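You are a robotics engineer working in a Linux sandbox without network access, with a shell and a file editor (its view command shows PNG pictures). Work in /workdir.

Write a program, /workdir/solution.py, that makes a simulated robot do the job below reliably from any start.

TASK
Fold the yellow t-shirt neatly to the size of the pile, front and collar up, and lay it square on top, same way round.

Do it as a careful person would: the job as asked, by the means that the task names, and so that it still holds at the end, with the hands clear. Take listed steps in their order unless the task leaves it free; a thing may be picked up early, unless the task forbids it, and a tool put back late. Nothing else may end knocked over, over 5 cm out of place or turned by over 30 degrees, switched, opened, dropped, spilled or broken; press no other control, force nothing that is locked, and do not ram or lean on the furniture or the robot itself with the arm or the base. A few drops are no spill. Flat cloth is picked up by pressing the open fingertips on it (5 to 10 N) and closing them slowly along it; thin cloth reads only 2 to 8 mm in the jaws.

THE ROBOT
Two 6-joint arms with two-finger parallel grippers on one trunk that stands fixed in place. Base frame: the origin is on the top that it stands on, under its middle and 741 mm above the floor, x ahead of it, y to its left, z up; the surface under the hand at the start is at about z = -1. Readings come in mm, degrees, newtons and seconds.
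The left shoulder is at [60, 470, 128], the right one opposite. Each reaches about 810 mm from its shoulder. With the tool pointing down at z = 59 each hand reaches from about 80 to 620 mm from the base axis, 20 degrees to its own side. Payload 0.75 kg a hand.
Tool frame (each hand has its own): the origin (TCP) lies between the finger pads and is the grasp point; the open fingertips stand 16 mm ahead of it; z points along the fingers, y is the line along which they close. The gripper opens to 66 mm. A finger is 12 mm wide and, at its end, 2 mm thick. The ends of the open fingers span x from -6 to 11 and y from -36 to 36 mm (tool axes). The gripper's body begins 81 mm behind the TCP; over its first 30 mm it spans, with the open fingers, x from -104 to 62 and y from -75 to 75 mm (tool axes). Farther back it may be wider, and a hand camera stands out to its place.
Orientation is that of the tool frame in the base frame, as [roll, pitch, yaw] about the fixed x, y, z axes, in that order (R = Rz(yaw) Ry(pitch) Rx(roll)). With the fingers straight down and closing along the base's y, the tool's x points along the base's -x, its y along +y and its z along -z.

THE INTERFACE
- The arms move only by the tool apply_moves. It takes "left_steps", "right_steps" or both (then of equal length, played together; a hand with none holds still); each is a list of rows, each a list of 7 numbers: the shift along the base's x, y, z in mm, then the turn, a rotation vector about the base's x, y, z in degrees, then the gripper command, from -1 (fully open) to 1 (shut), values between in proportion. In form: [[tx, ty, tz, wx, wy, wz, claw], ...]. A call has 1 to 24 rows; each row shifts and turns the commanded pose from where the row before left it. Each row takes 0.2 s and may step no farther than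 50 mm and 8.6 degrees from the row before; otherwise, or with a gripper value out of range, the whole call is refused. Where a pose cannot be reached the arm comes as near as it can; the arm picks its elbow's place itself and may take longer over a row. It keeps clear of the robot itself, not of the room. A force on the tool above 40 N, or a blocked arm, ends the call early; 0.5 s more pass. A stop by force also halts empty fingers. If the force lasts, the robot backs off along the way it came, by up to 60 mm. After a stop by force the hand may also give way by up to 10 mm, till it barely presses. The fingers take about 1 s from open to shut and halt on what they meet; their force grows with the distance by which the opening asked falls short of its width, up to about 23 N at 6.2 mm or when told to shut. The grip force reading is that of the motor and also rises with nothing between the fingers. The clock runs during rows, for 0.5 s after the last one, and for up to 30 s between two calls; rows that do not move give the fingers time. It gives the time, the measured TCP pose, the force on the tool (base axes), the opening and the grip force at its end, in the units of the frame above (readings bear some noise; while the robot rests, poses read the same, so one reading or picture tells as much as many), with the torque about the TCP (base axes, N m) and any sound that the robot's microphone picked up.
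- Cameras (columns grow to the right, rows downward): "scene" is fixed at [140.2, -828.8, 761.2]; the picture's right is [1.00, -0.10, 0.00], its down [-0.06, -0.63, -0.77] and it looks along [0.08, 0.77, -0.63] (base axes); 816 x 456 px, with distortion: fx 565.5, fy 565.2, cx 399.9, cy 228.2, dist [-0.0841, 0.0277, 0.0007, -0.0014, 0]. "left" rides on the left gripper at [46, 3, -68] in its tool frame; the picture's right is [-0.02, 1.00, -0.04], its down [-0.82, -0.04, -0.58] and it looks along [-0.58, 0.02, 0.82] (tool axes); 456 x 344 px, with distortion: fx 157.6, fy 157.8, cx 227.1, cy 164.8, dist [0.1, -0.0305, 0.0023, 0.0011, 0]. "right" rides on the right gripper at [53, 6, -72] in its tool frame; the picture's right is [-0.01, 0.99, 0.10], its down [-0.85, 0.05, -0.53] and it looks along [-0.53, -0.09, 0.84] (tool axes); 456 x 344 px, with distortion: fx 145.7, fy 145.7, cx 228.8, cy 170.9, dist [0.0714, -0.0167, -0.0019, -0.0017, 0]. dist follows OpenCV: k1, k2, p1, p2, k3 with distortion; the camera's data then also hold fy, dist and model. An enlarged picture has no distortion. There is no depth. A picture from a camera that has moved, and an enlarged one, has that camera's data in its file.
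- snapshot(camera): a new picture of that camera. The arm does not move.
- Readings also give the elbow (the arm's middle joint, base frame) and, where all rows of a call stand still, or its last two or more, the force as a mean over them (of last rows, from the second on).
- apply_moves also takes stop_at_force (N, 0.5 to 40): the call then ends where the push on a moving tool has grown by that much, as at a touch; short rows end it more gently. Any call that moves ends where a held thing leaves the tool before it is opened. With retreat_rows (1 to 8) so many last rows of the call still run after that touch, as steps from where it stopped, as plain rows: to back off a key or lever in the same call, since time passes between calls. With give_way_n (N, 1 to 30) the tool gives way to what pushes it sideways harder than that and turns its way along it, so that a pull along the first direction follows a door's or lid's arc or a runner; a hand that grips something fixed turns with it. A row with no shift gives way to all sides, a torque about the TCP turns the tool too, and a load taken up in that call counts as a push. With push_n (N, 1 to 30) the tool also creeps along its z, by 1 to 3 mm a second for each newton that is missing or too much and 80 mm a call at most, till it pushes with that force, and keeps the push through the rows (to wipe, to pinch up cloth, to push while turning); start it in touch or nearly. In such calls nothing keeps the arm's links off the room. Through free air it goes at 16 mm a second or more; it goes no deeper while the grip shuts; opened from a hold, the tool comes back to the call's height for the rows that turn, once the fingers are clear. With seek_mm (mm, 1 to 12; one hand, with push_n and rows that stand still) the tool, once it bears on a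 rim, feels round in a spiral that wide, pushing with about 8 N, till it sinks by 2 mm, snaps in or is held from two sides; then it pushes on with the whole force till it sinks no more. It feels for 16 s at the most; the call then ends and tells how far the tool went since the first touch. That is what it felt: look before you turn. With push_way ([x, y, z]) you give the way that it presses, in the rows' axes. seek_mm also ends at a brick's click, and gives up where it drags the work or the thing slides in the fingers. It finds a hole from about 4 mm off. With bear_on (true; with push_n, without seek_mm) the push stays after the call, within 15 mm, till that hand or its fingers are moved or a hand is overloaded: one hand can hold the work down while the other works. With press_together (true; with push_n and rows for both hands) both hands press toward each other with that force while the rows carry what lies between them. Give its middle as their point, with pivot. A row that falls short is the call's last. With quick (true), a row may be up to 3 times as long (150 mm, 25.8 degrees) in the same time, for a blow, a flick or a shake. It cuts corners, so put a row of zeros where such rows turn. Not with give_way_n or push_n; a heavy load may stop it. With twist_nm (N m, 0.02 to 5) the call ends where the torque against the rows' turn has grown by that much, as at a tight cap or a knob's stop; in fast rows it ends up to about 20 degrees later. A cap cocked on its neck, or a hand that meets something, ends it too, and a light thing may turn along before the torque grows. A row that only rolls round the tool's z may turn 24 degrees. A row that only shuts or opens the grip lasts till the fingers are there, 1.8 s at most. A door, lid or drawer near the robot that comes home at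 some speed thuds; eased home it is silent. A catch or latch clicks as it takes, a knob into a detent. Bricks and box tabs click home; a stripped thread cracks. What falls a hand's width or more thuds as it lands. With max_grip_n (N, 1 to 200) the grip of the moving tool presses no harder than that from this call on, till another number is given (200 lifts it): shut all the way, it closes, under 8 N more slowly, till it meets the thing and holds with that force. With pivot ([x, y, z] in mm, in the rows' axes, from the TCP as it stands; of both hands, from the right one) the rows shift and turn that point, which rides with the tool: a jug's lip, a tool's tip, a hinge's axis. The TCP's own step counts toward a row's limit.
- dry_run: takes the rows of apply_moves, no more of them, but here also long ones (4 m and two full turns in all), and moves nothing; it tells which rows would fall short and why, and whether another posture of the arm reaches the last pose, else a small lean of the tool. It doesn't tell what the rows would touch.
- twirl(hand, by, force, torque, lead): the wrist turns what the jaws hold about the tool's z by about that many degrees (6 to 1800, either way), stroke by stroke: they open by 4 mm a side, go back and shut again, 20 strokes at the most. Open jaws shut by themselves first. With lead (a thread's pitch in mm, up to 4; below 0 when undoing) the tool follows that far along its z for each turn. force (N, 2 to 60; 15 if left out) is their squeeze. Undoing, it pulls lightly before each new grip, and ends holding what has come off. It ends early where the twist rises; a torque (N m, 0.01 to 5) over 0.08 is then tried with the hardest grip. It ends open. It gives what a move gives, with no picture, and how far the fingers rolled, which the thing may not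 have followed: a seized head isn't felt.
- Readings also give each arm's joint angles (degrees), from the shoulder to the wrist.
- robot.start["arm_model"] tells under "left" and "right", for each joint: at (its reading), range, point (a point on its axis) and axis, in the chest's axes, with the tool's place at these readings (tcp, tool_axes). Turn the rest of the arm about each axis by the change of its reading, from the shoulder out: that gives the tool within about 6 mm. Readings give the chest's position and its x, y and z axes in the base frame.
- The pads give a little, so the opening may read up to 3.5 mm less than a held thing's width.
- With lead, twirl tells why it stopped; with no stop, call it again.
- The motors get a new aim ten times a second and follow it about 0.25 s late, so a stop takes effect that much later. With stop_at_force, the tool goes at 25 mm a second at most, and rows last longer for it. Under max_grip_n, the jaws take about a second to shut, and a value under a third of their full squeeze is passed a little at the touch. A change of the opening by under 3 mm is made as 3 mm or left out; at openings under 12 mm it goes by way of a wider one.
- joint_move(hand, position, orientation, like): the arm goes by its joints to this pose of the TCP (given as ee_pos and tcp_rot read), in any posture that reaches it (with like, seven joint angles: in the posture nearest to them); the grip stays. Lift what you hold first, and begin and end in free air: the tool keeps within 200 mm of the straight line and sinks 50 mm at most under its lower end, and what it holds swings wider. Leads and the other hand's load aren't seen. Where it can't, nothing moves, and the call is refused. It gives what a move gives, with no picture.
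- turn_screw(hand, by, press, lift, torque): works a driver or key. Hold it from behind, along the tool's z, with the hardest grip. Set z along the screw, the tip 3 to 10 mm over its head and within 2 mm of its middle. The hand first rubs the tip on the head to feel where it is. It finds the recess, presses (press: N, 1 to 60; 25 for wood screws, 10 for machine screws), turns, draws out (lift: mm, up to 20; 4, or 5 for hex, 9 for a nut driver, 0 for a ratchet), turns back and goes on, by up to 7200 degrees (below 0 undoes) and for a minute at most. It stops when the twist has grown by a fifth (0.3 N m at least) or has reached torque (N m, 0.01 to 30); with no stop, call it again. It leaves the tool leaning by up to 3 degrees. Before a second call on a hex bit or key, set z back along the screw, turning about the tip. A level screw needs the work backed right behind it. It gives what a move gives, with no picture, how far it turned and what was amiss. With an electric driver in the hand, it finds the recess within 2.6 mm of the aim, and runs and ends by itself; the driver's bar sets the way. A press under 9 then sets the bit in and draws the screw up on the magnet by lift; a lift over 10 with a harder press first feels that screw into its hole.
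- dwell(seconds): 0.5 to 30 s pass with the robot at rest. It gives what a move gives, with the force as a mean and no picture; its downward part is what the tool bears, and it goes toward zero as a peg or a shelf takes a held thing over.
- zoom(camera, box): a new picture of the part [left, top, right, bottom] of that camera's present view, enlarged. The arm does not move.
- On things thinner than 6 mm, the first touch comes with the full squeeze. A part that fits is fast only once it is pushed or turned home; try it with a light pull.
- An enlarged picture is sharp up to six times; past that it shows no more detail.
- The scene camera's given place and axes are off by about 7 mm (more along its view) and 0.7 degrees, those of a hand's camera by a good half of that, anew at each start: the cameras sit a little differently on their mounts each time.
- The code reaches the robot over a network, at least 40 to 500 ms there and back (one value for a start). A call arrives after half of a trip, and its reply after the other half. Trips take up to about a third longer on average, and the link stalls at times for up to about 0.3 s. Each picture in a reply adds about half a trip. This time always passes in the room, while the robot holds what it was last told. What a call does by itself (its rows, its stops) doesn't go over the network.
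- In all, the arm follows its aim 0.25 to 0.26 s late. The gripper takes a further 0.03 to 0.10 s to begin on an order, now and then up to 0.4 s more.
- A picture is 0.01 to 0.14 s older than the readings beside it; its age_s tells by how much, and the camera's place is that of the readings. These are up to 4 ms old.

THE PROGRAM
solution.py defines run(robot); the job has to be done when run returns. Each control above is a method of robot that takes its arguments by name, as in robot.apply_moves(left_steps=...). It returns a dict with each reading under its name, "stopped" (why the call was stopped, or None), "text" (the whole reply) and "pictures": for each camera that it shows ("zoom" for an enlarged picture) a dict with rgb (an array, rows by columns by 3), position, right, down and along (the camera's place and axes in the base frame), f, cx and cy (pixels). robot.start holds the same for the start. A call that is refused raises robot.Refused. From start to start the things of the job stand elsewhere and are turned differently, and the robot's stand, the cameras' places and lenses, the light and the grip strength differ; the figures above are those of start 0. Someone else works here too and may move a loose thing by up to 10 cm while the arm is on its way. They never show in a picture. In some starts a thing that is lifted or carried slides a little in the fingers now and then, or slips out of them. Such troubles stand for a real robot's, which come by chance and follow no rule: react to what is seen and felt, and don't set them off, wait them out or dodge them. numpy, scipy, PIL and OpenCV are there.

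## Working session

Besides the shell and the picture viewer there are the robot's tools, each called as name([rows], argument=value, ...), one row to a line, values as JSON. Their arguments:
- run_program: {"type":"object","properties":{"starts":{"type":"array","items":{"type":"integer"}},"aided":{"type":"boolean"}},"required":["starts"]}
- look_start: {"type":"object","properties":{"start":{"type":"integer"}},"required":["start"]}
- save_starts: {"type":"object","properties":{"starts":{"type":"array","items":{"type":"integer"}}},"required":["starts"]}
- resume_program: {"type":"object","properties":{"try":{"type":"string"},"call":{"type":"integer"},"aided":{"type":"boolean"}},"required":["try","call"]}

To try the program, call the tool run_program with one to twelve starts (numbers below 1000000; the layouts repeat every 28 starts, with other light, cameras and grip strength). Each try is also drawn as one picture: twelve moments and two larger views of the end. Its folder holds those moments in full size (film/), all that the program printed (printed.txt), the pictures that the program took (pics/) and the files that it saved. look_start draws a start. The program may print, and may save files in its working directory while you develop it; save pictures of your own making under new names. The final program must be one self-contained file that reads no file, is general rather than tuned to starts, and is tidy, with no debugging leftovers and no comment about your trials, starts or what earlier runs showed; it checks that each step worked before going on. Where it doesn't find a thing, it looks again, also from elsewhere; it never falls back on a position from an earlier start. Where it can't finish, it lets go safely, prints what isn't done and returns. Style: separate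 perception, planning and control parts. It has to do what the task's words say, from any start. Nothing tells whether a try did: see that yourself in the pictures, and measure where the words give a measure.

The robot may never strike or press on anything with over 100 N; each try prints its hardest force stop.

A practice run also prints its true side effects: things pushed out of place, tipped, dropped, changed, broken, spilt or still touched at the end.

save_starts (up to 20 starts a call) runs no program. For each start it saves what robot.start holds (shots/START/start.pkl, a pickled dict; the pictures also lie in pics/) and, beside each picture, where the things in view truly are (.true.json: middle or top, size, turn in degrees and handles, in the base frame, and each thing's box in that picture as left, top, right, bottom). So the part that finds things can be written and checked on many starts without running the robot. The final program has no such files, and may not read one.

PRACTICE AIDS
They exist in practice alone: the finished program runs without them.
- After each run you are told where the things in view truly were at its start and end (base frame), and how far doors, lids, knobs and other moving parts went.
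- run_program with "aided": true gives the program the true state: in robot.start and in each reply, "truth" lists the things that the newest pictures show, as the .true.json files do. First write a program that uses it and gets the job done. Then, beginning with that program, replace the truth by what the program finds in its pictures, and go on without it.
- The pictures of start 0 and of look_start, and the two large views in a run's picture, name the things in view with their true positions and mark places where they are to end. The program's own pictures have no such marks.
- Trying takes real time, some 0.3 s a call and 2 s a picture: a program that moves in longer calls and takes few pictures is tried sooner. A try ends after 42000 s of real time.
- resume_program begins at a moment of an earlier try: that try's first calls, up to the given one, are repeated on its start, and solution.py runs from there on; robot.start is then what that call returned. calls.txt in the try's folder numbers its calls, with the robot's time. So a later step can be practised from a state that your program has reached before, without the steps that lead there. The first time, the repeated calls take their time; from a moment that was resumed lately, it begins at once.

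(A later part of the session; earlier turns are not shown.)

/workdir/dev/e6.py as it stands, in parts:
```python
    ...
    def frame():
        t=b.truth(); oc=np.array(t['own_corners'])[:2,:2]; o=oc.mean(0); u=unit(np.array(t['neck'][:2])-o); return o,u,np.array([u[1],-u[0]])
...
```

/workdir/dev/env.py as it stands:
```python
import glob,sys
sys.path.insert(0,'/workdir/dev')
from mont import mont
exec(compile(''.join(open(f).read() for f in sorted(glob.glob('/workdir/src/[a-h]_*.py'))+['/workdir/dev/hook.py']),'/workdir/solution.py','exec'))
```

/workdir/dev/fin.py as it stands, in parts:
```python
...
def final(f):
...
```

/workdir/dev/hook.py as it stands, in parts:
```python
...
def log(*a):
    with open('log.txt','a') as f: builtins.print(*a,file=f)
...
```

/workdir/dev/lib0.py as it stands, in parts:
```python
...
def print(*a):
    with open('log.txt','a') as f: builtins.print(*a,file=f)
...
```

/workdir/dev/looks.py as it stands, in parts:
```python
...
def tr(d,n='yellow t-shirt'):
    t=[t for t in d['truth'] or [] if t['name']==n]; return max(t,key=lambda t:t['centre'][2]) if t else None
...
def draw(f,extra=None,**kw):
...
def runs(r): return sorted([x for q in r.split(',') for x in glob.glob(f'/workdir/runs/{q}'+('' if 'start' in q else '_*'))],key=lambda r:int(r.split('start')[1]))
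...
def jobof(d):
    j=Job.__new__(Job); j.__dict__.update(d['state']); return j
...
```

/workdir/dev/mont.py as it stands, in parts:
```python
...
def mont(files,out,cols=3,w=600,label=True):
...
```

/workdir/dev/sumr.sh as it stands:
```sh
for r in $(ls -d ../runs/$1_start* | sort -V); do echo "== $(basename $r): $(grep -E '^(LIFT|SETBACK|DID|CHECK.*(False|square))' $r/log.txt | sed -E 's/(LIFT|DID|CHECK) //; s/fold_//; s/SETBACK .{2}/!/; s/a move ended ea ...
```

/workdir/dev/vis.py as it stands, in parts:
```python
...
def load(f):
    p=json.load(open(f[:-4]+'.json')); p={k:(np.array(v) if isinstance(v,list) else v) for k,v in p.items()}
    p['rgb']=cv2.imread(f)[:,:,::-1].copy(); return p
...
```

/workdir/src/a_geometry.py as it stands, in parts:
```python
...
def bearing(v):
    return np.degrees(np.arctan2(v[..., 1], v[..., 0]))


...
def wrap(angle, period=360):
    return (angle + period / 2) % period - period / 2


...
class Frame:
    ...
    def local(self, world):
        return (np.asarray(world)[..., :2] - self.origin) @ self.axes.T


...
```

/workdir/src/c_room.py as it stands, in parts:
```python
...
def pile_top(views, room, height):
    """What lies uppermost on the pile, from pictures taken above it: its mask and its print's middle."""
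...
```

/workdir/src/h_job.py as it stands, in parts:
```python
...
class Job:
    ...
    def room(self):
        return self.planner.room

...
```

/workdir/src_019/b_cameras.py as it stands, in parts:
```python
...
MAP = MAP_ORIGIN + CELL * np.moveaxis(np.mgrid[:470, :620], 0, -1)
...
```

run_program(starts=[2,13,17,14,27,0,1,6,18,23,8,16], aided=true)

```text
start 2: the program ran to its end; ended at 379 s after 223 calls; force stops 0; side effects: none; picture: runs/022_start2/film.png
truly, at the start (base frame, mm): yellow t-shirt middle [176.0, 89.0, 18.0], its own corners (two of the hem, then the upper outer ends) [[194.0, 85.0, -6.0], [154.0, 138.0, -6.0], [129.0, 172.0, -2.0], [249.0, 23.0, -6.0]], the middle of its top edge [164.0, 204.0, -6.0], 24% lying open; price sign middle [435.0, -389.0, 44.0], turned -61.0 degrees; folded yellow t-shirt middle [157.0, -200.0, 45.0], turned -69.0 degrees; folded yellow t-shirt middle [167.0, -202.0, 24.0], turned -68.0 degrees; paper plates box middle [506.0, -855.0, 153.0], turned -85.0 degrees; folded yellow t-shirt middle [160.0, -197.0, 3.0], turned -71.0 degrees; picnic flask middle [191.0, -849.0, 79.0], turned -93.0 degrees
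truly, at the end (base frame, mm): yellow t-shirt middle [141.0, -212.0, 71.0], its own corners (two of the hem, then the upper outer ends) [[229.0, -153.0, 66.0], [225.0, -238.0, 65.0], [181.0, -138.0, 78.0], [159.0, -231.0, 76.0]], the middle of its top edge [253.0, -162.0, 60.0], 28% lying open; price sign middle [435.0, -389.0, 44.0], turned -61.0 degrees; folded yellow t-shirt middle [157.0, -200.0, 45.0], turned -69.0 degrees; folded yellow t-shirt middle [167.0, -202.0, 24.0], turned -68.0 degrees
The t-shirt is folded and lies on the pile.

start 13: the program ran to its end; ended at 373 s after 266 calls; force stops 0; side effects: none; picture: runs/022_start13/film.png
truly, at the start (base frame, mm): yellow t-shirt middle [227.0, 161.0, 21.0], its own corners (two of the hem, then the upper outer ends) [[246.0, 162.0, -4.0], [192.0, 201.0, -4.0], [158.0, 226.0, 0.0], [317.0, 120.0, -4.0]], the middle of its top edge [181.0, 266.0, -3.0], 24% lying open; folded yellow t-shirt middle [249.0, -205.0, 47.0], turned -102.0 degrees; folded yellow t-shirt middle [257.0, -212.0, 26.0], turned -101.0 degrees; folded yellow t-shirt middle [252.0, -203.0, 5.0], turned -104.0 degrees; price sign middle [573.0, -225.0, 47.0], turned -111.0 degrees
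truly, at the end (base frame, mm): yellow t-shirt middle [234.0, -203.0, 73.0], its own corners (two of the hem, then the upper outer ends) [[285.0, -179.0, 72.0], [281.0, -236.0, 68.0], [315.0, -179.0, 66.0], [276.0, -265.0, 60.0]], the middle of its top edge [366.0, -226.0, 58.0], 29% lying open; folded yellow t-shirt middle [249.0, -205.0, 47.0], turned -102.0 degrees; folded yellow t-shirt middle [257.0, -212.0, 26.0], turned -101.0 degrees
The t-shirt is folded and lies on the pile.

start 17: the program ran to its end; ended at 1169 s after 957 calls; force stops 1, the hardest at 58 N; side effects: none; picture: runs/022_start17/film.png
truly, at the start (base frame, mm): yellow t-shirt middle [182.0, 112.0, 24.0], its own corners (two of the hem, then the upper outer ends) [[200.0, 106.0, 0.0], [163.0, 162.0, 0.0], [140.0, 197.0, 4.0], [251.0, 41.0, 0.0]], the middle of its top edge [176.0, 226.0, 0.0], 24% lying open; price sign middle [565.0, -233.0, 50.0], turned -69.0 degrees; picnic flask middle [316.0, -792.0, 85.0], turned -85.0 degrees; paper plates box middle [629.0, -753.0, 159.0], turned -77.0 degrees; folded yellow t-shirt middle [130.0, -203.0, 51.0], turned -66.0 degrees; folded yellow t-shirt middle [141.0, -201.0, 29.0], turned -65.0 degrees; folded yellow t-shirt middle [134.0, -197.0, 9.0], turned -67.0 degrees
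truly, at the end (base frame, mm): yellow t-shirt middle [118.0, -211.0, 77.0], its own corners (two of the hem, then the upper outer ends) [[129.0, -113.0, 65.0], [162.0, -227.0, 78.0], [174.0, -191.0, 64.0], [162.0, -208.0, 64.0]], the middle of its top edge [244.0, -150.0, 60.0], 31% lying open; folded yellow t-shirt middle [130.0, -203.0, 51.0], turned -66.0 degrees; folded yellow t-shirt middle [141.0, -201.0, 29.0], turned -65.0 degrees
Trying again, since the hands cannot get at the shirt there.
Trying again, since the hands cannot get at the shirt there.
Trying again, since the fingers did not catch the cloth.
Trying again, since the fingers did not catch the cloth.
Trying again, since the fingers did not catch the cloth.
Trying again, since the fingers did not catch the cloth.
Trying again, since the fingers did not catch the cloth.
Trying again, since the fingers did not catch the cloth.
Trying again, since the fingers did not catch the cloth.
Trying again, since the fingers did not catch the cloth.
Trying again, since the fingers did not catch the cloth.
Trying again, since the fingers did not catch the cloth.
Trying again, since the fingers did not catch the cloth.
Trying again, since the fingers did not catch the cloth.
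Trying again, since the fingers did not catch the cloth.
Trying again, since the fingers did not catch the cloth.
Trying again, since the fingers did not catch the cloth.
Trying again, since the fingers did not catch the cloth.
Trying again, since the fingers did not catch the cloth.
Trying again, since the fingers did not catch the cloth.
Trying again, since the fingers did not catch the cloth.
Trying again, since the fingers did not catch the cloth.
Trying again, since the fingers did not catch the cloth.
Trying again, since a move ended early: stopped in row 1 (right hand): the force on the tool passed its limit at 58 N (the readings are from after the stop); the commanded pose is now the measured one.
Trying again, since the fingers did not catch the cloth.
Trying again, since the fingers did not catch the cloth.
Trying again, since the fingers did not catch the cloth.
Trying again, since the fingers did not catch the cloth.
Trying again, since the fingers did not catch the cloth.
Trying again, since the fingers did not catch the cloth.
Trying again, since the fingers did not catch the cloth.
Trying again, since the fingers did not catch the cloth.
Trying again, since the fingers did not catch the cloth.
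Trying again, since the fingers did not catch the cloth.
Not done: the t-shirt does not lie neatly folded on the pile, since it would not come to lie as it should.

start 14: the program ran to its end; ended at 1271 s after 921 calls; force stops 0; side effects: none; picture: runs/022_start14/film.png
truly, at the start (base frame, mm): yellow t-shirt middle [180.0, 159.0, 23.0], its own corners (two of the hem, then the upper outer ends) [[199.0, 163.0, -2.0], [141.0, 195.0, -2.0], [103.0, 216.0, 2.0], [274.0, 129.0, -2.0]], the middle of its top edge [122.0, 259.0, -2.0], 24% lying open; price sign middle [552.0, -229.0, 49.0], turned -117.0 degrees; picnic flask middle [333.0, -824.0, 83.0], turned -84.0 degrees; paper plates box middle [645.0, -781.0, 157.0], turned -76.0 degrees; folded yellow t-shirt middle [104.0, -173.0, 49.0], turned -98.0 degrees; folded yellow t-shirt middle [114.0, -182.0, 28.0], turned -97.0 degrees
truly, at the end (base frame, mm): yellow t-shirt middle [274.0, 169.0, 20.0], its own corners (two of the hem, then the upper outer ends) [[436.0, 171.0, 8.0], [301.0, 128.0, 19.0], [253.0, 213.0, -2.0], [185.0, 193.0, 14.0]], the middle of its top edge [275.0, 173.0, -1.0], 27% lying open
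Trying again, since a move ended early: stopped in row 1 (right hand): the held thing left the tool; the commanded pose is now the measured one.
Trying again, since the shirt is not where it was seen.
Trying again, since the shirt is not where it was seen.
Trying again, since the shirt is not where it was seen.
Trying again, since the hands cannot get at the shirt there.
Trying again, since the hands cannot get at the shirt there.
Trying again, since the hands cannot get at the shirt there.
Trying again, since the hands cannot get at the shirt there.
Trying again, since no safe way for the arms was found.
Not done: the t-shirt does not lie neatly folded on the pile, since it would not come to lie as it should.

start 27: the program ran to its end; ended at 310 s after 224 calls; force stops 0; side effects: none; picture: runs/022_start27/film.png
truly, at the start (base frame, mm): yellow t-shirt middle [171.0, 41.0, 20.0], its own corners (two of the hem, then the upper outer ends) [[185.0, 28.0, -5.0], [177.0, 94.0, -5.0], [172.0, 136.0, -1.0], [201.0, -53.0, -5.0]], the middle of its top edge [218.0, 146.0, -5.0], 24% lying open; folded yellow t-shirt middle [128.0, -203.0, 46.0], turned -104.0 degrees; folded yellow t-shirt middle [136.0, -213.0, 25.0], turned -103.0 degrees; folded yellow t-shirt middle [131.0, -205.0, 4.0], turned -106.0 degrees; price sign middle [477.0, -281.0, 45.0], turned -62.0 degrees
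truly, at the end (base frame, mm): yellow t-shirt middle [118.0, -203.0, 70.0], its own corners (two of the hem, then the upper outer ends) [[185.0, -153.0, 61.0], [147.0, -271.0, 63.0], [210.0, -205.0, 59.0], [157.0, -253.0, 58.0]], the middle of its top edge [248.0, -215.0, 51.0], 32% lying open; folded yellow t-shirt middle [127.0, -203.0, 46.0], turned -104.0 degrees; price sign middle [477.0, -281.0, 45.0], turned -62.0 degrees; folded yellow t-shirt middle [136.0, -213.0, 25.0], turned -103.0 degrees
The t-shirt is folded and lies on the pile.

start 0: the program ran to its end; ended at 352 s after 243 calls; force stops 0; side effects: none; picture: runs/022_start0/film.png
truly, at the start (base frame, mm): yellow t-shirt middle [142.0, 112.0, 24.0], its own corners (two of the hem, then the upper outer ends) [[161.0, 114.0, 0.0], [106.0, 152.0, 0.0], [71.0, 175.0, 4.0], [233.0, 74.0, 0.0]], the middle of its top edge [93.0, 217.0, 0.0], 24% lying open; price sign middle [512.0, -276.0, 50.0], turned -145.0 degrees; picnic flask middle [317.0, -833.0, 85.0], turned -84.0 degrees; paper plates box middle [629.0, -790.0, 159.0], turned -76.0 degrees; folded yellow t-shirt middle [99.0, -229.0, 51.0], turned -104.0 degrees; folded yellow t-shirt middle [107.0, -234.0, 30.0], turned -103.0 degrees; folded yellow t-shirt middle [102.0, -226.0, 9.0], turned -105.0 degrees; picnic beaker middle [223.0, -842.0, 40.0], turned -84.0 degrees
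truly, at the end (base frame, mm): yellow t-shirt middle [86.0, -230.0, 75.0], its own corners (two of the hem, then the upper outer ends) [[173.0, -163.0, 72.0], [125.0, -279.0, 70.0], [151.0, -194.0, 77.0], [124.0, -307.0, 68.0]], the middle of its top edge [208.0, -272.0, 63.0], 30% lying open; folded yellow t-shirt middle [99.0, -229.0, 51.0], turned -104.0 degrees; folded yellow t-shirt middle [107.0, -234.0, 30.0], turned -103.0 degrees
The t-shirt is folded and lies on the pile.

start 1: the program ran to its end; ended at 1205 s after 934 calls; force stops 25, the hardest at 57 N; side effects: none; picture: runs/022_start1/film.png
truly, at the start (base frame, mm): yellow t-shirt middle [246.0, 58.0, 20.0], its own corners (two of the hem, then the upper outer ends) [[258.0, 44.0, -4.0], [254.0, 110.0, -4.0], [250.0, 152.0, 0.0], [272.0, -38.0, -5.0]], the middle of its top edge [297.0, 161.0, -4.0], 24% lying open; folded yellow t-shirt middle [247.0, -297.0, 46.0], turned -100.0 degrees; folded yellow t-shirt middle [257.0, -304.0, 25.0], turned -99.0 degrees; folded yellow t-shirt middle [251.0, -300.0, 4.0], turned -101.0 degrees; price sign middle [544.0, -377.0, 46.0], turned -97.0 degrees
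truly, at the end (base frame, mm): yellow t-shirt middle [239.0, -289.0, 70.0], its own corners (two of the hem, then the upper outer ends) [[296.0, -268.0, 70.0], [286.0, -347.0, 62.0], [318.0, -262.0, 73.0], [299.0, -342.0, 60.0]], the middle of its top edge [370.0, -298.0, 51.0], 31% lying open; folded yellow t-shirt middle [247.0, -296.0, 46.0], turned -100.0 degrees; folded yellow t-shirt middle [257.0, -304.0, 25.0], turned -99.0 degrees; folded yellow t-shirt middle [251.0, -300.0, 4.0], turned -101.0 degrees; price sign middle [544.0, -377.0, 46.0], turned -97.0 degrees
Trying again, since a move ended early: stopped in row 1 (right hand): the force on the tool passed its limit at 50 N (the readings are from after the stop); the commanded pose is now the measured one.
Trying again, since a move ended early: stopped in row 1 (right hand): the force on the tool passed its limit at 57 N (the readings are from after the stop); the commanded pose is now the measured one.
Trying again, since a move ended early: stopped in row 1 (right hand): the force on the tool passed its limit at 48 N (the readings are from after the stop); the commanded pose is now the measured one.
Trying again, since the fingers did not catch the cloth.
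Trying again, since the fingers did not catch the cloth.
Trying again, since a move ended early: stopped in row 1 (right hand): the force on the tool passed its limit at 48 N (the readings are from after the stop); the commanded pose is now the measured one.
Trying again, since the fingers did not catch the cloth.
Trying again, since a move ended early: stopped in row 1 (right hand): the force on the tool passed its limit at 51 N (the readings are from after the stop); the commanded pose is now the measured one.
Trying again, since a move ended early: stopped in row 1 (right hand): the force on the tool passed its limit at 49 N (the readings are from after the stop); the commanded pose is now the measured one.
Trying again, since a move ended early: stopped in row 1 (right hand): the force on the tool passed its limit at 51 N (the readings are from after the stop); the commanded pose is now the measured one.
Trying again, since a move ended early: stopped in row 1 (right hand): the force on the tool passed its limit at 56 N (the readings are from after the stop); the commanded pose is now the measured one.
Trying again, since a move ended early: stopped in row 1 (right hand): the force on the tool passed its limit at 51 N (the readings are from after the stop); the commanded pose is now the measured one.
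Trying again, since a move ended early: stopped in row 1 (right hand): the force on the tool passed its limit at 50 N (the readings are from after the stop); the commanded pose is now the measured one.
Trying again, since a move ended early: stopped in row 1 (right hand): the force on the tool passed its limit at 57 N (the readings are from after the stop); the commanded pose is now the measured one.
Not done: the t-shirt does not lie neatly folded on the pile, since it would not come to lie as it should.

start 6: the program ran to its end; ended at 1623 s after 971 calls; force stops 0; side effects: none; picture: runs/022_start6/film.png
truly, at the start (base frame, mm): yellow t-shirt middle [73.0, 190.0, 22.0], its own corners (two of the hem, then the upper outer ends) [[92.0, 187.0, -3.0], [45.0, 235.0, -3.0], [14.0, 264.0, 1.0], [155.0, 135.0, -3.0]], the middle of its top edge [44.0, 301.0, -2.0], 24% lying open; folded yellow t-shirt middle [185.0, -263.0, 48.0], turned -89.0 degrees; folded yellow t-shirt middle [196.0, -268.0, 27.0], turned -88.0 degrees; folded yellow t-shirt middle [189.0, -264.0, 6.0], turned -90.0 degrees; price sign middle [486.0, -265.0, 48.0], turned -36.0 degrees
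truly, at the end (base frame, mm): yellow t-shirt middle [398.0, 67.0, 7.0], its own corners (two of the hem, then the upper outer ends) [[426.0, 302.0, -2.0], [283.0, 238.0, -2.0], [283.0, -102.0, -1.0], [455.0, -39.0, 17.0]], the middle of its top edge [447.0, -106.0, 14.0], 49% lying open; folded yellow t-shirt middle [183.0, -272.0, 48.0], turned -89.0 degrees; folded yellow t-shirt middle [196.0, -268.0, 27.0], turned -88.0 degrees; folded yellow t-shirt middle [189.0, -265.0, 6.0], turned -90.0 degrees; price sign middle [486.0, -265.0, 48.0], turned -36.0 degrees; picnic flask middle [319.0, -789.0, 82.0], turned -83.0 degrees
Trying again, since the hands cannot get at the shirt there.
Trying again, since the hands cannot get at the shirt there.
Trying again, since the hands cannot get at the shirt there.
Trying again, since the hands cannot get at the shirt there.
Trying again, since the fingers did not catch the cloth.
Trying again, since the fingers did not catch the cloth.
Not done: the t-shirt does not lie neatly folded on the pile, since it would not come to lie as it should.

start 18: the program ran to its end; ended at 1539 s after 937 calls; force stops 0; side effects: none; picture: runs/022_start18/film.png
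truly, at the start (base frame, mm): yellow t-shirt middle [276.0, 110.0, 25.0], its own corners (two of the hem, then the upper outer ends) [[291.0, 99.0, 0.0], [272.0, 163.0, 0.0], [259.0, 203.0, 4.0], [323.0, 23.0, 0.0]], the middle of its top edge [303.0, 222.0, 0.0], 24% lying open; folded yellow t-shirt middle [224.0, -270.0, 51.0], turned -70.0 degrees; folded yellow t-shirt middle [234.0, -273.0, 30.0], turned -69.0 degrees; folded yellow t-shirt middle [226.0, -270.0, 9.0], turned -72.0 degrees; price sign middle [426.0, -310.0, 51.0], turned -100.0 degrees
truly, at the end (base frame, mm): yellow t-shirt middle [343.0, 179.0, 6.0], its own corners (two of the hem, then the upper outer ends) [[523.0, 36.0, 6.0], [213.0, -7.0, 11.0], [87.0, 275.0, 9.0], [574.0, 235.0, 2.0]], the middle of its top edge [317.0, 173.0, 1.0], 65% lying open; folded yellow t-shirt middle [224.0, -270.0, 51.0], turned -70.0 degrees; folded yellow t-shirt middle [234.0, -273.0, 30.0], turned -69.0 degrees; price sign middle [426.0, -310.0, 51.0], turned -100.0 degrees; folded yellow t-shirt middle [226.0, -270.0, 9.0], turned -72.0 degrees
Trying again, since the hands cannot get at the shirt there.
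Trying again, since the hands cannot get at the shirt there.
Trying again, since the fingers did not catch the cloth.
Trying again, since the hands cannot get at the shirt there.
Trying again, since the hands cannot get at the shirt there.
Trying again, since the shirt is not where it was seen.
Trying again, since the shirt is not where it was seen.
Trying again, since the shirt is not where it was seen.
Trying again, since the shirt is not where it was seen.
Not done: the t-shirt does not lie neatly folded on the pile, since it would not come to lie as it should.

start 23: the program ran to its end; ended at 373 s after 226 calls; force stops 0; side effects: none; picture: runs/022_start23/film.png
truly, at the start (base frame, mm): yellow t-shirt middle [155.0, 224.0, 23.0], its own corners (two of the hem, then the upper outer ends) [[173.0, 220.0, -2.0], [130.0, 271.0, -2.0], [103.0, 303.0, 2.0], [232.0, 162.0, -2.0]], the middle of its top edge [135.0, 337.0, -2.0], 24% lying open; picnic flask middle [370.0, -749.0, 83.0], turned -84.0 degrees; paper plates box middle [682.0, -704.0, 157.0], turned -76.0 degrees; picnic beaker middle [276.0, -760.0, 38.0], turned -84.0 degrees; folded yellow t-shirt middle [146.0, -253.0, 49.0], turned -76.0 degrees; folded yellow t-shirt middle [157.0, -247.0, 28.0], turned -75.0 degrees; price sign middle [605.0, -189.0, 48.0], turned -110.0 degrees; folded yellow t-shirt middle [150.0, -244.0, 7.0], turned -77.0 degrees; picnic beaker middle [182.0, -771.0, 38.0], turned -84.0 degrees
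truly, at the end (base frame, mm): yellow t-shirt middle [130.0, -250.0, 74.0], its own corners (two of the hem, then the upper outer ends) [[172.0, -218.0, 66.0], [182.0, -271.0, 69.0], [177.0, -175.0, 68.0], [203.0, -282.0, 63.0]], the middle of its top edge [252.0, -194.0, 59.0], 30% lying open; folded yellow t-shirt middle [145.0, -253.0, 49.0], turned -76.0 degrees; folded yellow t-shirt middle [157.0, -247.0, 28.0], turned -75.0 degrees; picnic flask middle [370.0, -749.0, 83.0], turned -84.0 degrees; folded yellow t-shirt middle [150.0, -244.0, 7.0], turned -77.0 degrees
The t-shirt is folded and lies on the pile.

start 8: the program ran to its end; ended at 426 s after 306 calls; force stops 0; side effects: none; picture: runs/022_start8/film.png
truly, at the start (base frame, mm): yellow t-shirt middle [247.0, 51.0, 22.0], its own corners (two of the hem, then the upper outer ends) [[266.0, 48.0, -2.0], [220.0, 97.0, -2.0], [191.0, 127.0, 2.0], [327.0, -7.0, -2.0]], the middle of its top edge [222.0, 163.0, -2.0], 24% lying open; folded yellow t-shirt middle [295.0, -275.0, 49.0], turned -65.0 degrees; folded yellow t-shirt middle [305.0, -273.0, 27.0], turned -64.0 degrees; folded yellow t-shirt middle [298.0, -269.0, 7.0], turned -67.0 degrees; price sign middle [581.0, -307.0, 48.0], turned -33.0 degrees
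truly, at the end (base frame, mm): yellow t-shirt middle [283.0, -277.0, 77.0], its own corners (two of the hem, then the upper outer ends) [[323.0, -235.0, 66.0], [351.0, -274.0, 67.0], [331.0, -242.0, 87.0], [353.0, -311.0, 79.0]], the middle of its top edge [401.0, -231.0, 60.0], 26% lying open; folded yellow t-shirt middle [294.0, -275.0, 49.0], turned -65.0 degrees; folded yellow t-shirt middle [305.0, -273.0, 27.0], turned -64.0 degrees; folded yellow t-shirt middle [298.0, -269.0, 7.0], turned -67.0 degrees
Trying again, since the fingers did not catch the cloth.
The t-shirt is folded and lies on the pile.

start 16: the program ran to its end; ended at 1242 s after 886 calls; force stops 0; side effects: none; picture: runs/022_start16/film.png
truly, at the start (base frame, mm): yellow t-shirt middle [234.0, 15.0, 22.0], its own corners (two of the hem, then the upper outer ends) [[247.0, 2.0, -3.0], [241.0, 68.0, -3.0], [238.0, 110.0, 1.0], [261.0, -80.0, -3.0]], the middle of its top edge [284.0, 119.0, -2.0], 24% lying open; folded yellow t-shirt middle [276.0, -285.0, 48.0], turned -61.0 degrees; folded yellow t-shirt middle [285.0, -286.0, 27.0], turned -60.0 degrees; folded yellow t-shirt middle [278.0, -285.0, 6.0], turned -62.0 degrees; price sign middle [542.0, -320.0, 48.0], turned -150.0 degrees
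truly, at the end (base frame, mm): yellow t-shirt middle [393.0, 105.0, 17.0], its own corners (two of the hem, then the upper outer ends) [[268.0, 52.0, 5.0], [251.0, 134.0, 4.0], [521.0, 38.0, 24.0], [285.0, 205.0, 0.0]], the middle of its top edge [413.0, 100.0, -2.0], 29% lying open; folded yellow t-shirt middle [276.0, -285.0, 48.0], turned -61.0 degrees; folded yellow t-shirt middle [285.0, -286.0, 27.0], turned -60.0 degrees; folded yellow t-shirt middle [278.0, -285.0, 6.0], turned -62.0 degrees
Trying again, since the hands cannot get at the shirt there.
Trying again, since the hands cannot get at the shirt there.
Trying again, since the hands cannot get at the shirt there.
Trying again, since the hands cannot get at the shirt there.
Trying again, since the hands cannot get at the shirt there.
Trying again, since the hands cannot get at the shirt there.
Not done: the t-shirt does not lie neatly folded on the pile, since it would not come to lie as it should.
```

```bash
cd /workdir/dev; sh sumr.sh 022
```

```text
== 022_start0: tips hem lies_flat-NO sleeves hem sides half stack OK 
== 022_start1: tips sleeves hem sides half stack lies_square-NO tips !the hands cannot get at the shirt there',) lies_square-NO tips !the hands cannot get at the shirt there',) ! 1 (right hand): the force on the tool passed its limit at 46 N (the readings are from after the stop) fetch ! 1 (right hand): the force on the tool passed its limit at 51 N (the readings are from after the stop) fetch ! 1 (right hand): the force on the tool passed its limit at 51 N (the readings are from after the stop) fetch ! 1 (right hand): the force on the tool passed its limit at 50 N (the readings are from after the stop) fetch !the fingers did not catch the cloth',) fetch ! 1 (right hand): the force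 on the tool passed its limit at 51 N (the readings are from after the stop) fetch ! 1 (right hand): the force on the tool passed its limit at 49 N (the readings are from after the stop) fetch ! 1 (right hand): the force on the tool passed its limit at 49 N (the readings are from after the stop) fetch !the fingers did not catch the cloth',) fetch ! 1 (right hand): the force on the tool passed its limit at 47 N (the readings are from after the stop) fetch ! 1 (right hand): the force on the tool passed its limit at 55 N (the readings are from after the stop) fetch !the fingers did not catch the cloth',) fetch ! 1 (right hand): the force on the tool passed its limit at 46 N (the readings are from after the stop) fetch ! 1 (right hand): the force on the tool passed its limit at 46 N (the readings are from after the stop) fetch ! 1 (right hand): the force on the tool passed its limit at 51 N (the readings are from after the stop) fetch ! 1 (right hand): the force on the tool passed its limit at 50 N (the readings are from after the stop) fetch !the fingers did not catch the cloth',) fetch ! 1 (right hand): the force on the tool passed its limit at 51 N (the readings are from after the stop) fetch ! 1 (right hand): the force on the tool passed its limit at 50 N (the readings are from after the stop) fetch ! 1 (right hand): the force on the tool passed its limit at 57 N (the readings are from after the stop) fetch ! 1 (right hand): the force on the tool passed its limit at 48 N (the readings are from after the stop) fetch !the fingers did not catch the cloth',) fetch !the fingers did not catch the cloth',) fetch ! 1 (right hand): the force on the tool passed its limit at 48 N (the readings are from after the stop) fetch !the fingers did not catch the cloth',) fetch ! 1 (right hand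): the force on the tool passed its limit at 51 N (the readings are from after the stop) fetch ! 1 (right hand): the force on the tool passed its limit at 49 N (the readings are from after the stop) fetch ! 1 (right hand): the force on the tool passed its limit at 51 N (the readings are from after the stop) fetch ! 1 (right hand): the force on the tool passed its limit at 56 N (the readings are from after the stop) fetch ! 1 (right hand): the force on the tool passed its limit at 51 N (the readings are from after the stop) fetch ! 1 (right hand): the force on the tool passed its limit at 50 N (the readings are from after the stop) fetch ! 1 (right hand): the force on the tool passed its limit at 57 N (the readings are from after the stop) fetch !it would not come to lie as it should',) 
== 022_start2: tips sleeves hem sides half stack OK 
== 022_start6: tips sleeves hem sides half is_parcel-NO tips ends sleeves ends sleeves hem sides is_strip-NO tips ends sleeves ends sleeves hem sides half is_parcel-NO tips sleeves ends !the hands cannot get at the shirt there',) ends !the hands cannot get at the shirt there',) fetch tips ends !the hands cannot get at the shirt there',) ends !the hands cannot get at the shirt there',) fetch tips sleeves hem lies_flat-NO sleeves !the fingers did not catch the cloth',) lies_flat-NO sleeves ends sleeves hem !the fingers did not catch the cloth',) sides sides is_strip-NO tips !it would not come to lie as it should',) 
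== 022_start8: tips hem lies_flat-NO sleeves hem lies_flat-NO sleeves hem sides !the fingers did not catch the cloth',) half half stack OK 
== 022_start13: tips sleeves hem lies_flat-NO sleeves hem sides half stack OK 
== 022_start14: tips sleeves ends sleeves hem sides is_strip-NO tips sleeves sleeves sleeves ends ! 1 (right hand): the held thing left the tool tips !the shirt is not where it was seen',) fetch tips !the shirt is not where it was seen',) tips !the shirt is not where it was seen',) fetch tips ends !the hands cannot get at the shirt there',) ends !the hands cannot get at the shirt there',) fetch tips ends sleeves ends sleeves sleeves sleeves ends !the hands cannot get at the shirt there',) ends !the hands cannot get at the shirt there',) fetch tips sleeves sleeves sleeves ends ends sleeves hem sides !no safe way for the arms was found',) half !it would not come to lie as it should',) 
== 022_start16: tips hem lies_flat-NO sleeves hem lies_flat-NO sleeves hem sides is_strip-NO tips ends sleeves sleeves ends !the hands cannot get at the shirt there',) ends !the hands cannot get at the shirt there',) fetch tips sleeves sleeves ends ends !the hands cannot get at the shirt there',) ends !the hands cannot get at the shirt there',) fetch tips sleeves ends hem lies_flat-NO sleeves hem sides is_strip-NO tips ends sleeves sleeves sleeves sleeves hem lies_flat-NO sleeves sleeves ends !the hands cannot get at the shirt there',) ends !the hands cannot get at the shirt there',) fetch !it would not come to lie as it should',) 
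== 022_start17: tips sleeves hem sides half stack lies_square-NO tips !the hands cannot get at the shirt there',) lies_square-NO tips !the hands cannot get at the shirt there',) !the fingers did not catch the cloth',) fetch !the fingers did not catch the cloth',) fetch !the fingers did not catch the cloth',) fetch !the fingers did not catch the cloth',) fetch !the fingers did not catch the cloth',) fetch !the fingers did not catch the cloth',) fetch !the fingers did not catch the cloth',) fetch !the fingers did not catch the cloth',) fetch !the fingers did not catch the cloth',) fetch !the fingers did not catch the cloth',) fetch !the fingers did not catch the cloth',) fetch !the fingers did not catch the cloth',) fetch !the fingers did not catch the cloth',) fetch !the fingers did not catch the cloth',) fetch !the fingers did not catch the cloth',) fetch !the fingers did not catch the cloth',) fetch !the fingers did not catch the cloth',) fetch !the fingers did not catch the cloth',) fetch !the fingers did not catch the cloth',) fetch !the fingers did not catch the cloth',) fetch !the fingers did not catch the cloth',) fetch ! 1 (right hand): the force on the tool passed its limit at 58 N (the readings are from after the stop) fetch !the fingers did not catch the cloth',) fetch !the fingers did not catch the cloth',) fetch !the fingers did not catch the cloth',) fetch !the fingers did not catch the cloth',) fetch !the fingers did not catch the cloth',) fetch !the fingers did not catch the cloth',) fetch !the fingers did not catch the cloth',) fetch !the fingers did not catch the cloth',) fetch !the fingers did not catch the cloth',) fetch !the fingers did not catch the cloth',) fetch !it would not come to lie as it should',) 
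== 022_start18: tips hem lies_flat-NO sleeves hem sides is_strip-NO tips ends !the hands cannot get at the shirt there',) ends !the hands cannot get at the shirt there',) fetch tips !the fingers did not catch the cloth',) tips ends hem lies_flat-NO sleeves hem sides half stack lies_square-NO tips !the hands cannot get at the shirt there',) lies_square-NO tips !the hands cannot get at the shirt there',) take_off_pile tips sleeves hem lies_flat-NO sleeves ends sleeves hem sides is_strip-NO tips ends sleeves sleeves !the shirt is not where it was seen',) sleeves !the shirt is not where it was seen',) fetch tips !the shirt is not where it was seen',) tips !the shirt is not where it was seen',) fetch tips sleeves !it would not come to lie as it should',) 
== 022_start23: tips sleeves hem sides half stack OK 
== 022_start27: tips sleeves hem sides half stack OK 
```

```bash
cd /workdir/dev; cat > seq.py <<'EOF'
# events of a run with the look that preceded each
from looks import *
def events(r):
    out=[]; f=p=None
    for l in open(r+'/log.txt'):
        w=l.split()
        if l.startswith('SAVED') and w[2]=='look': f=r+'/%03d_look.pkl'%int(w[1]); out.append(['look',f])
        elif l.startswith('SAVED') and w[2]=='pile': p=r+'/%03d_pile.pkl'%int(w[1])
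        elif l.startswith('CHECK'): out.append([w[1]+':'+w[2],p if 'square' in l else f])
        elif l.startswith(('LIFT','DID')): out.append([w[1],f])
    return out
def rounds(r):
    E=events(r)
    for i,(e,f) in enumerate(E):
        if e=='lies_flat:True':
            fs=[f]
            for e2,f2 in E[i+1:]:
                if e2=='look': fs.append(f2)
                if e2 in('tips','stack','fetch') or len(fs)==4: break
            yield fs
if __name__=='__main__':
    ims=[]; n=int(sys.argv[2])
    for r in runs(sys.argv[1]):
        for fs in (list(rounds(r))[:1] if n==0 else list(rounds(r))[n:]):
            ims+=[draw(f,x=(40,580),y=(-130,390)) for f in fs]+[np.zeros((270,260,3),np.uint8)]*(4-len(fs))
    mont(ims,'/workdir/pics/m.png',8,int(sys.argv[3]))
EOF
python seq.py 022 0 245
```

```text
(no output)
```

View /workdir/pics/m.png

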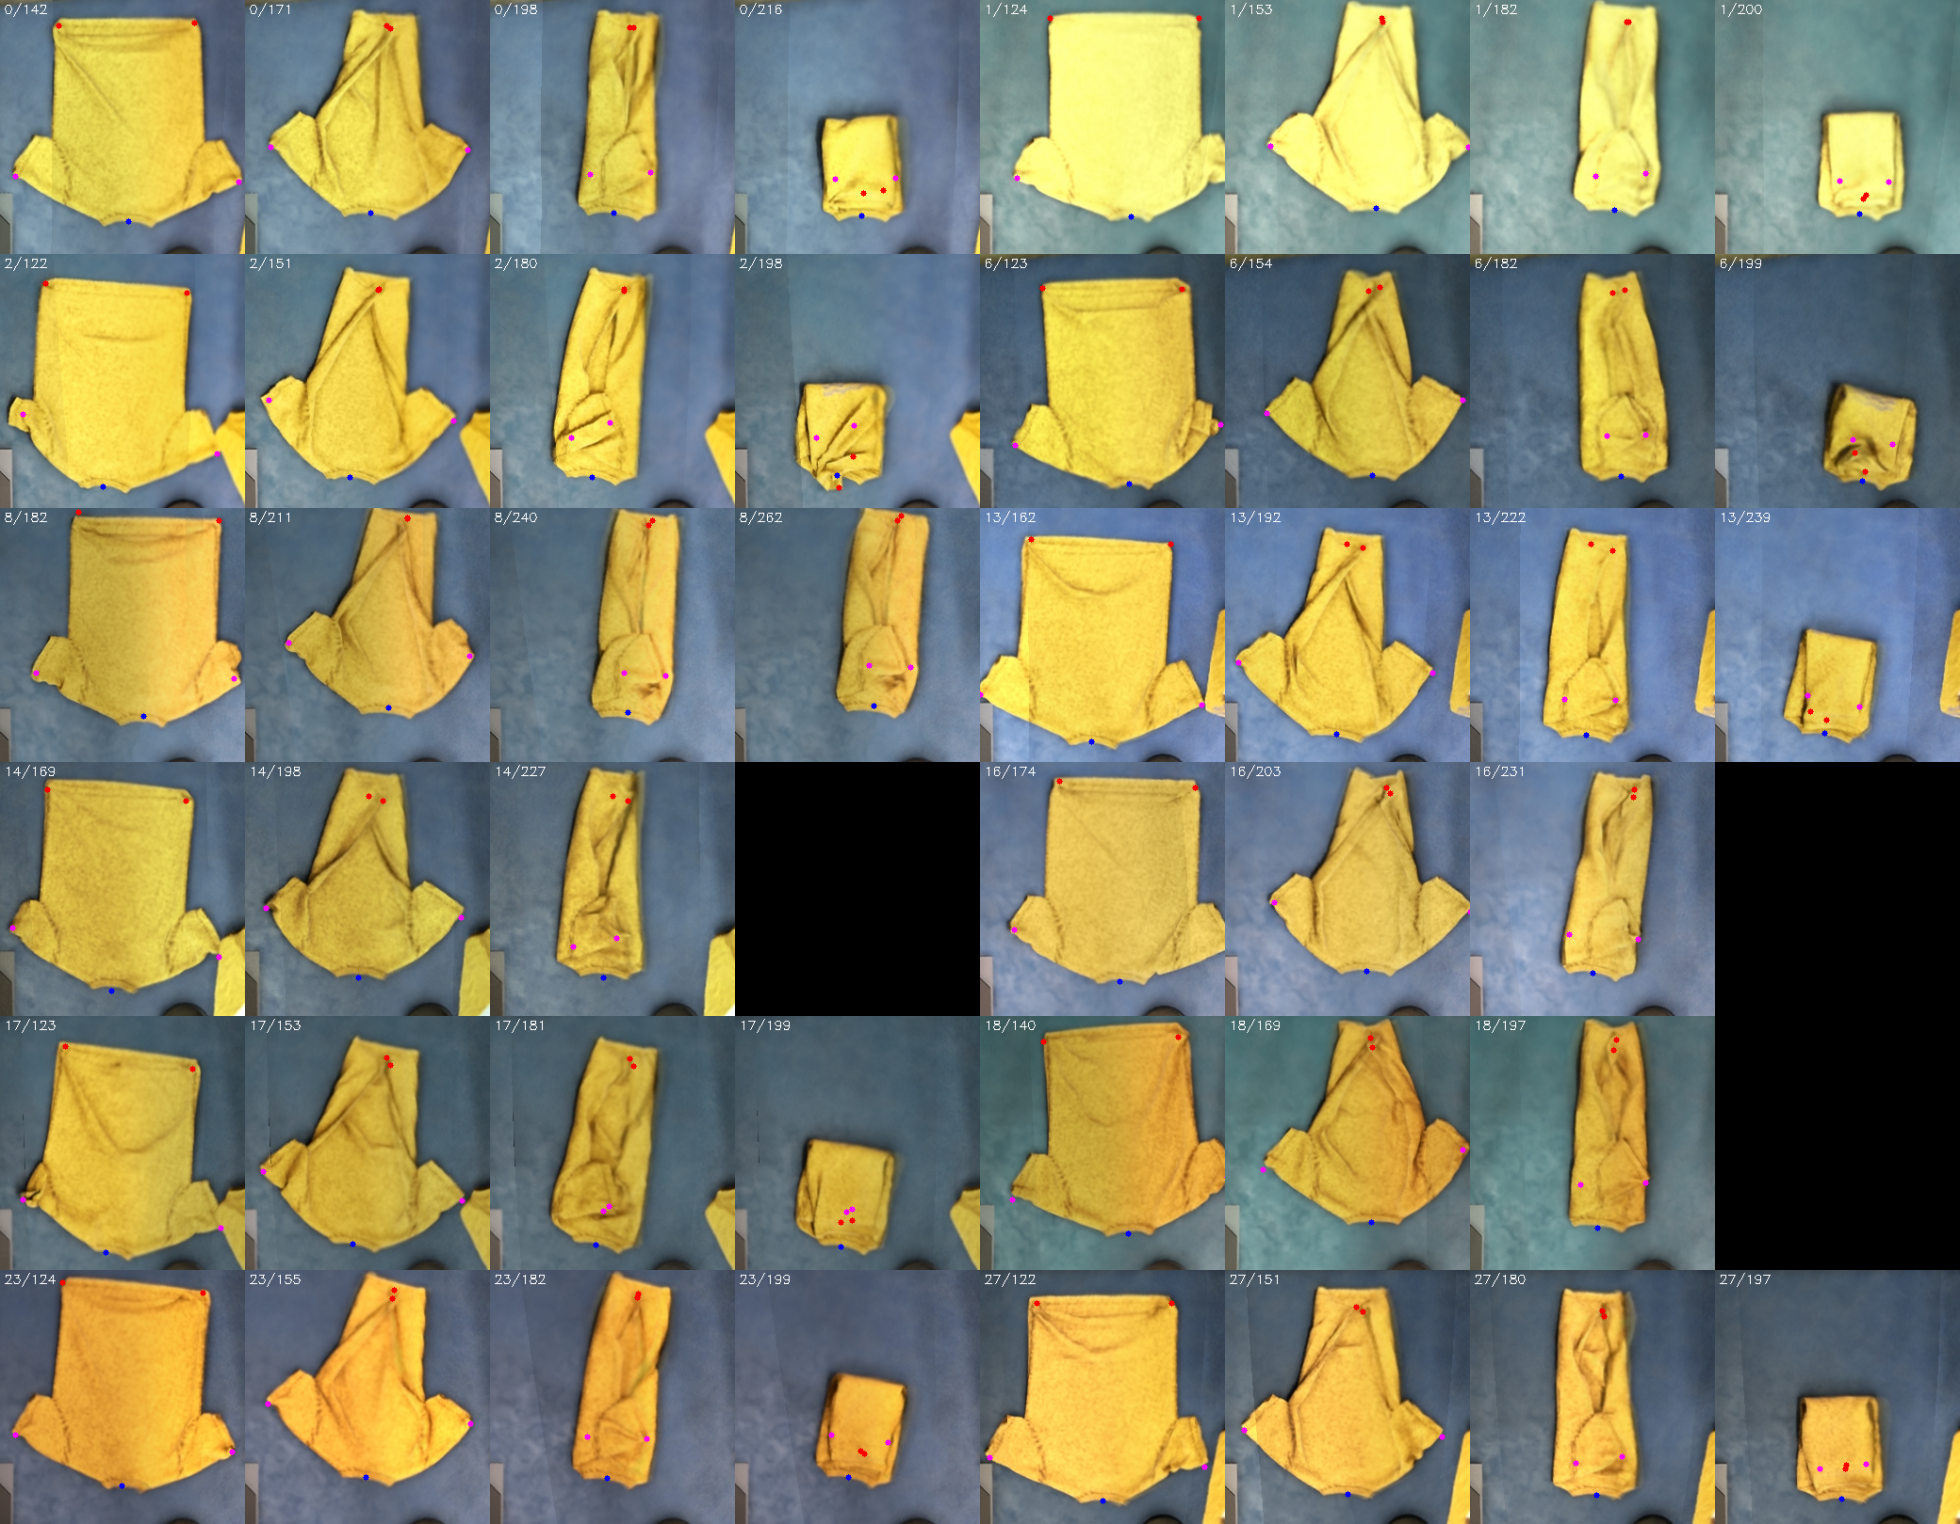

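```bash
cd /workdir/dev; cat > fin2.py <<'EOF'
from seq import *
from fin import final
if __name__=='__main__':
    ims=[]
    for r in runs(sys.argv[1]):
        E=events(r); prev=None
        for e,f in E:
            if e=='stack': prev=f
            if e.startswith('lies_square') and prev:
                if len(sys.argv)>4: ims.append(draw(prev,x=(30,400),y=(-70,300)))
                ims.append(final(f)); prev=None
                d=pickle.load(open(f,'rb')); j=jobof(d); p=j.room.pile; m,pr=pile_top(d['views'],j.room,p.top+10); l=p.frame.local(MAP[m]); t=tr(d,'folded yellow t-shirt')
                print(r[-7:],e[12:],'pile',p.size.round(),'over',np.r_[l.max(0)-p.size/2,-l.min(0)-p.size/2].round(),'print',p.frame.local(pr).round(),*(['true pile at',p.frame.local(np.array(t['centre'])).round(),round(wrap(t['yaw']+90-bearing(p.frame.along)),1),round(t['centre'][2]+10.5-p.top)] if t else []))
    mont(ims,'/workdir/pics/m.png',int(sys.argv[2]),int(sys.argv[3]))
EOF
python fin2.py 022 5 330; for s in 0 1 2 8 13 17 18 23 27; do echo $s; grep PEEK ../runs/022_start$s/log.txt | head -3; done
```

```text
_start0 True pile [218. 186.] over [18. 16. 11. 15.] print [-50.   5.] true pile at [3. 0.] -1.0 6
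_start1 False pile [220. 186.] over [20. 19. 13. 11.] print [-51.  39.] true pile at [ 2. -1.] -1.2 5
_start2 True pile [219. 186.] over [ 5.  1. 20.  8.] print [-73.  -4.] true pile at [-6.  1.] -1.2 5
_start8 True pile [221. 185.] over [13.  1.  9. -1.] print [-61.  15.] true pile at [ 0. -9.] -1.6 5
start13 True pile [216. 184.] over [19.  6. 17.  7.] print [-62.  17.] true pile at [-0. -1.] -0.7 6
start17 False pile [220. 187.] over [28. 13. 16. 13.] print [-53.  -9.] true pile at [-6.  1.] -1.7 7
start18 False pile [223. 189.] over [25.  8.  6.  5.] print [-43.  13.] true pile at [1. 4.] 1.5 4
start23 True pile [221. 186.] over [19. 19. 15.  8.] print [-56.  24.] true pile at [ 3. -1.] -0.3 5
start27 True pile [220. 187.] over [20. 16. 14. 16.] print [-50.  13.] true pile at [-8. -3.] -1.7 6
0
PEEK level neck [146.  -25.2] 58.0 hem [119.8  57.1 114.8 -54.9] hands [130.4  51.9 123.4 -53.1] [267.7 277.5]
PEEK trim neck [118.2 -16.1] 62.0 hem [ 58.9  81.   38.2 -42.8] hands [-83.4  57.1 -81.6 -56.9] [96.8 99.7]
PEEK smooth_off neck [118.5 -17.1] 63.0 hem [ 59.9  81.3  39.1 -42.6] hands [-95.5  53.2 -94.6 -56.1] [166.9 166. ]
1
PEEK level neck [161.5   9.7] 63.0 hem [ 90.5  24.  105.  -30.5] hands [119.3  66.7 119.5 -50.6] [275.8 276.8]
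PEEK trim neck [123.9  17. ] 52.0 hem [ 45.4  34.2  48.6 -45.3] hands [-89.7  61.6 -84.9 -61.8] [87.7 88.8]
PEEK smooth_off neck [124.1  16. ] 51.0 hem [ 46.4  34.3  48.6 -45.3] hands [-117.4   57.7 -107.2  -64.1] [142.9 152. ]
2
PEEK level neck [140.2  -3.7] 65.0 hem [115.4  -1.1 120.6 -51.8] hands [127.1  62.  131.5 -62.2] [268.7 273.1]
PEEK trim neck [96.5  0.1] 61.0 hem [ 78.2  16.2  40.9 -59.2] hands [-82.8  63.8 -83.6 -64.3] [81.6 85.6]
PEEK smooth_off neck [97.4 -0.2] 60.0 hem [ 78.6  17.2  42.7 -60. ] hands [-111.7   66.7 -109.9  -65.9] [132.7 150. ]
8
PEEK level neck [139.6 -32.7] 49.0 hem [110.5   7.6 110.9 -42.9] hands [126.5  46.6 122.1 -51.2] [262.7 277.6]
PEEK trim neck [115.4 -18.3] 59.0 hem [ 43.4  14.3  51.  -33.1] hands [-79.3  59.1 -82.9 -55.8] [86.8 99.6]
PEEK smooth_off neck [115.9 -17.4] 60.0 hem [ 44.3  13.9  51.9 -33.5] hands [-101.4   59.6  -97.6  -59.5] [147.6 163.6]
13
PEEK level neck [140.1 -19.8] 49.0 hem [115.2  18.  112.3 -28.5] hands [124.1  55.9 122.5 -54.6] [258.4 268.7]
PEEK trim neck [118.5   1.3] 58.0 hem [ 28.7  32.3  36.2 -25.4] hands [-81.7  59.  -79.5 -59.6] [93.5 95.7]
PEEK smooth_off neck [118.5   1.3] 58.0 hem [ 29.9  31.5  37.2 -25.2] hands [-90.   58.2 -91.4 -64.9] [160.3 157.3]
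17
PEEK level neck [134.2 -14.1] 54.0 hem [106.3  59.3  91.5 -29. ] hands [125.4  64.5 127.8 -64.7] [273.3 278.8]
PEEK trim neck [118.8  -0. ] 61.0 hem [ 31.3  83.2  11.5 -33.8] hands [-82.2  68.6 -83.2 -68.8] [ 95.1 100.5]
PEEK smooth_off neck [119.7  -0.5] 60.0 hem [ 32.2  82.8  12.4 -34.2] hands [-100.3   69.2  -97.9  -70.3] [153.  164.3]
18
PEEK level neck [146.5  -0.8] 44.0 hem [114.3  57.4  99.  -35.5] hands [124.   56.8 122.6 -55.8] [268.  271.6]
PEEK trim neck [126.   19.7] 55.0 hem [ 63.4  72.3  50.6 -41.5] hands [-78.5  58.4 -78.2 -57.9] [ 98.4 105.8]
PEEK smooth_off neck [125.6  18.8] 54.0 hem [ 64.4  72.   50.6 -41.5] hands [-98.4  58.1 -93.  -58.9] [145.  169.5]
23
PEEK level neck [140.8   6.3] 47.0 hem [100.8  11.3 110.6 -27.3] hands [126.8  48.8 125.4 -48.8] [268.9 276.7]
PEEK trim neck [124.6  23.8] 57.0 hem [ 37.1  24.4  34.  -28.4] hands [-83.2  56.8 -83.5 -56. ] [85.3 88.9]
PEEK smooth_off neck [121.   29.9] 59.0 hem [ 37.6  26.4  34.2 -27.5] hands [-118.    60.5 -105.3  -59.3] [150.5 156.3]
27
PEEK level neck [143.4   8.8] 55.0 hem [108.6  46.2  98.1 -46.2] hands [130.3  62.8 125.5 -59.7] [275.6 275.2]
PEEK trim neck [113.2  11.4] 52.0 hem [ 38.4  58.5  25.3 -64.1] hands [-86.8  65.6 -83.4 -64.3] [80.2 84.7]
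PEEK smooth_off neck [113.2  11.4] 51.0 hem [ 38.4  58.5  26.5 -64.9] hands [-111.1   63.9 -105.6  -63.5] [150.  150.3]
```

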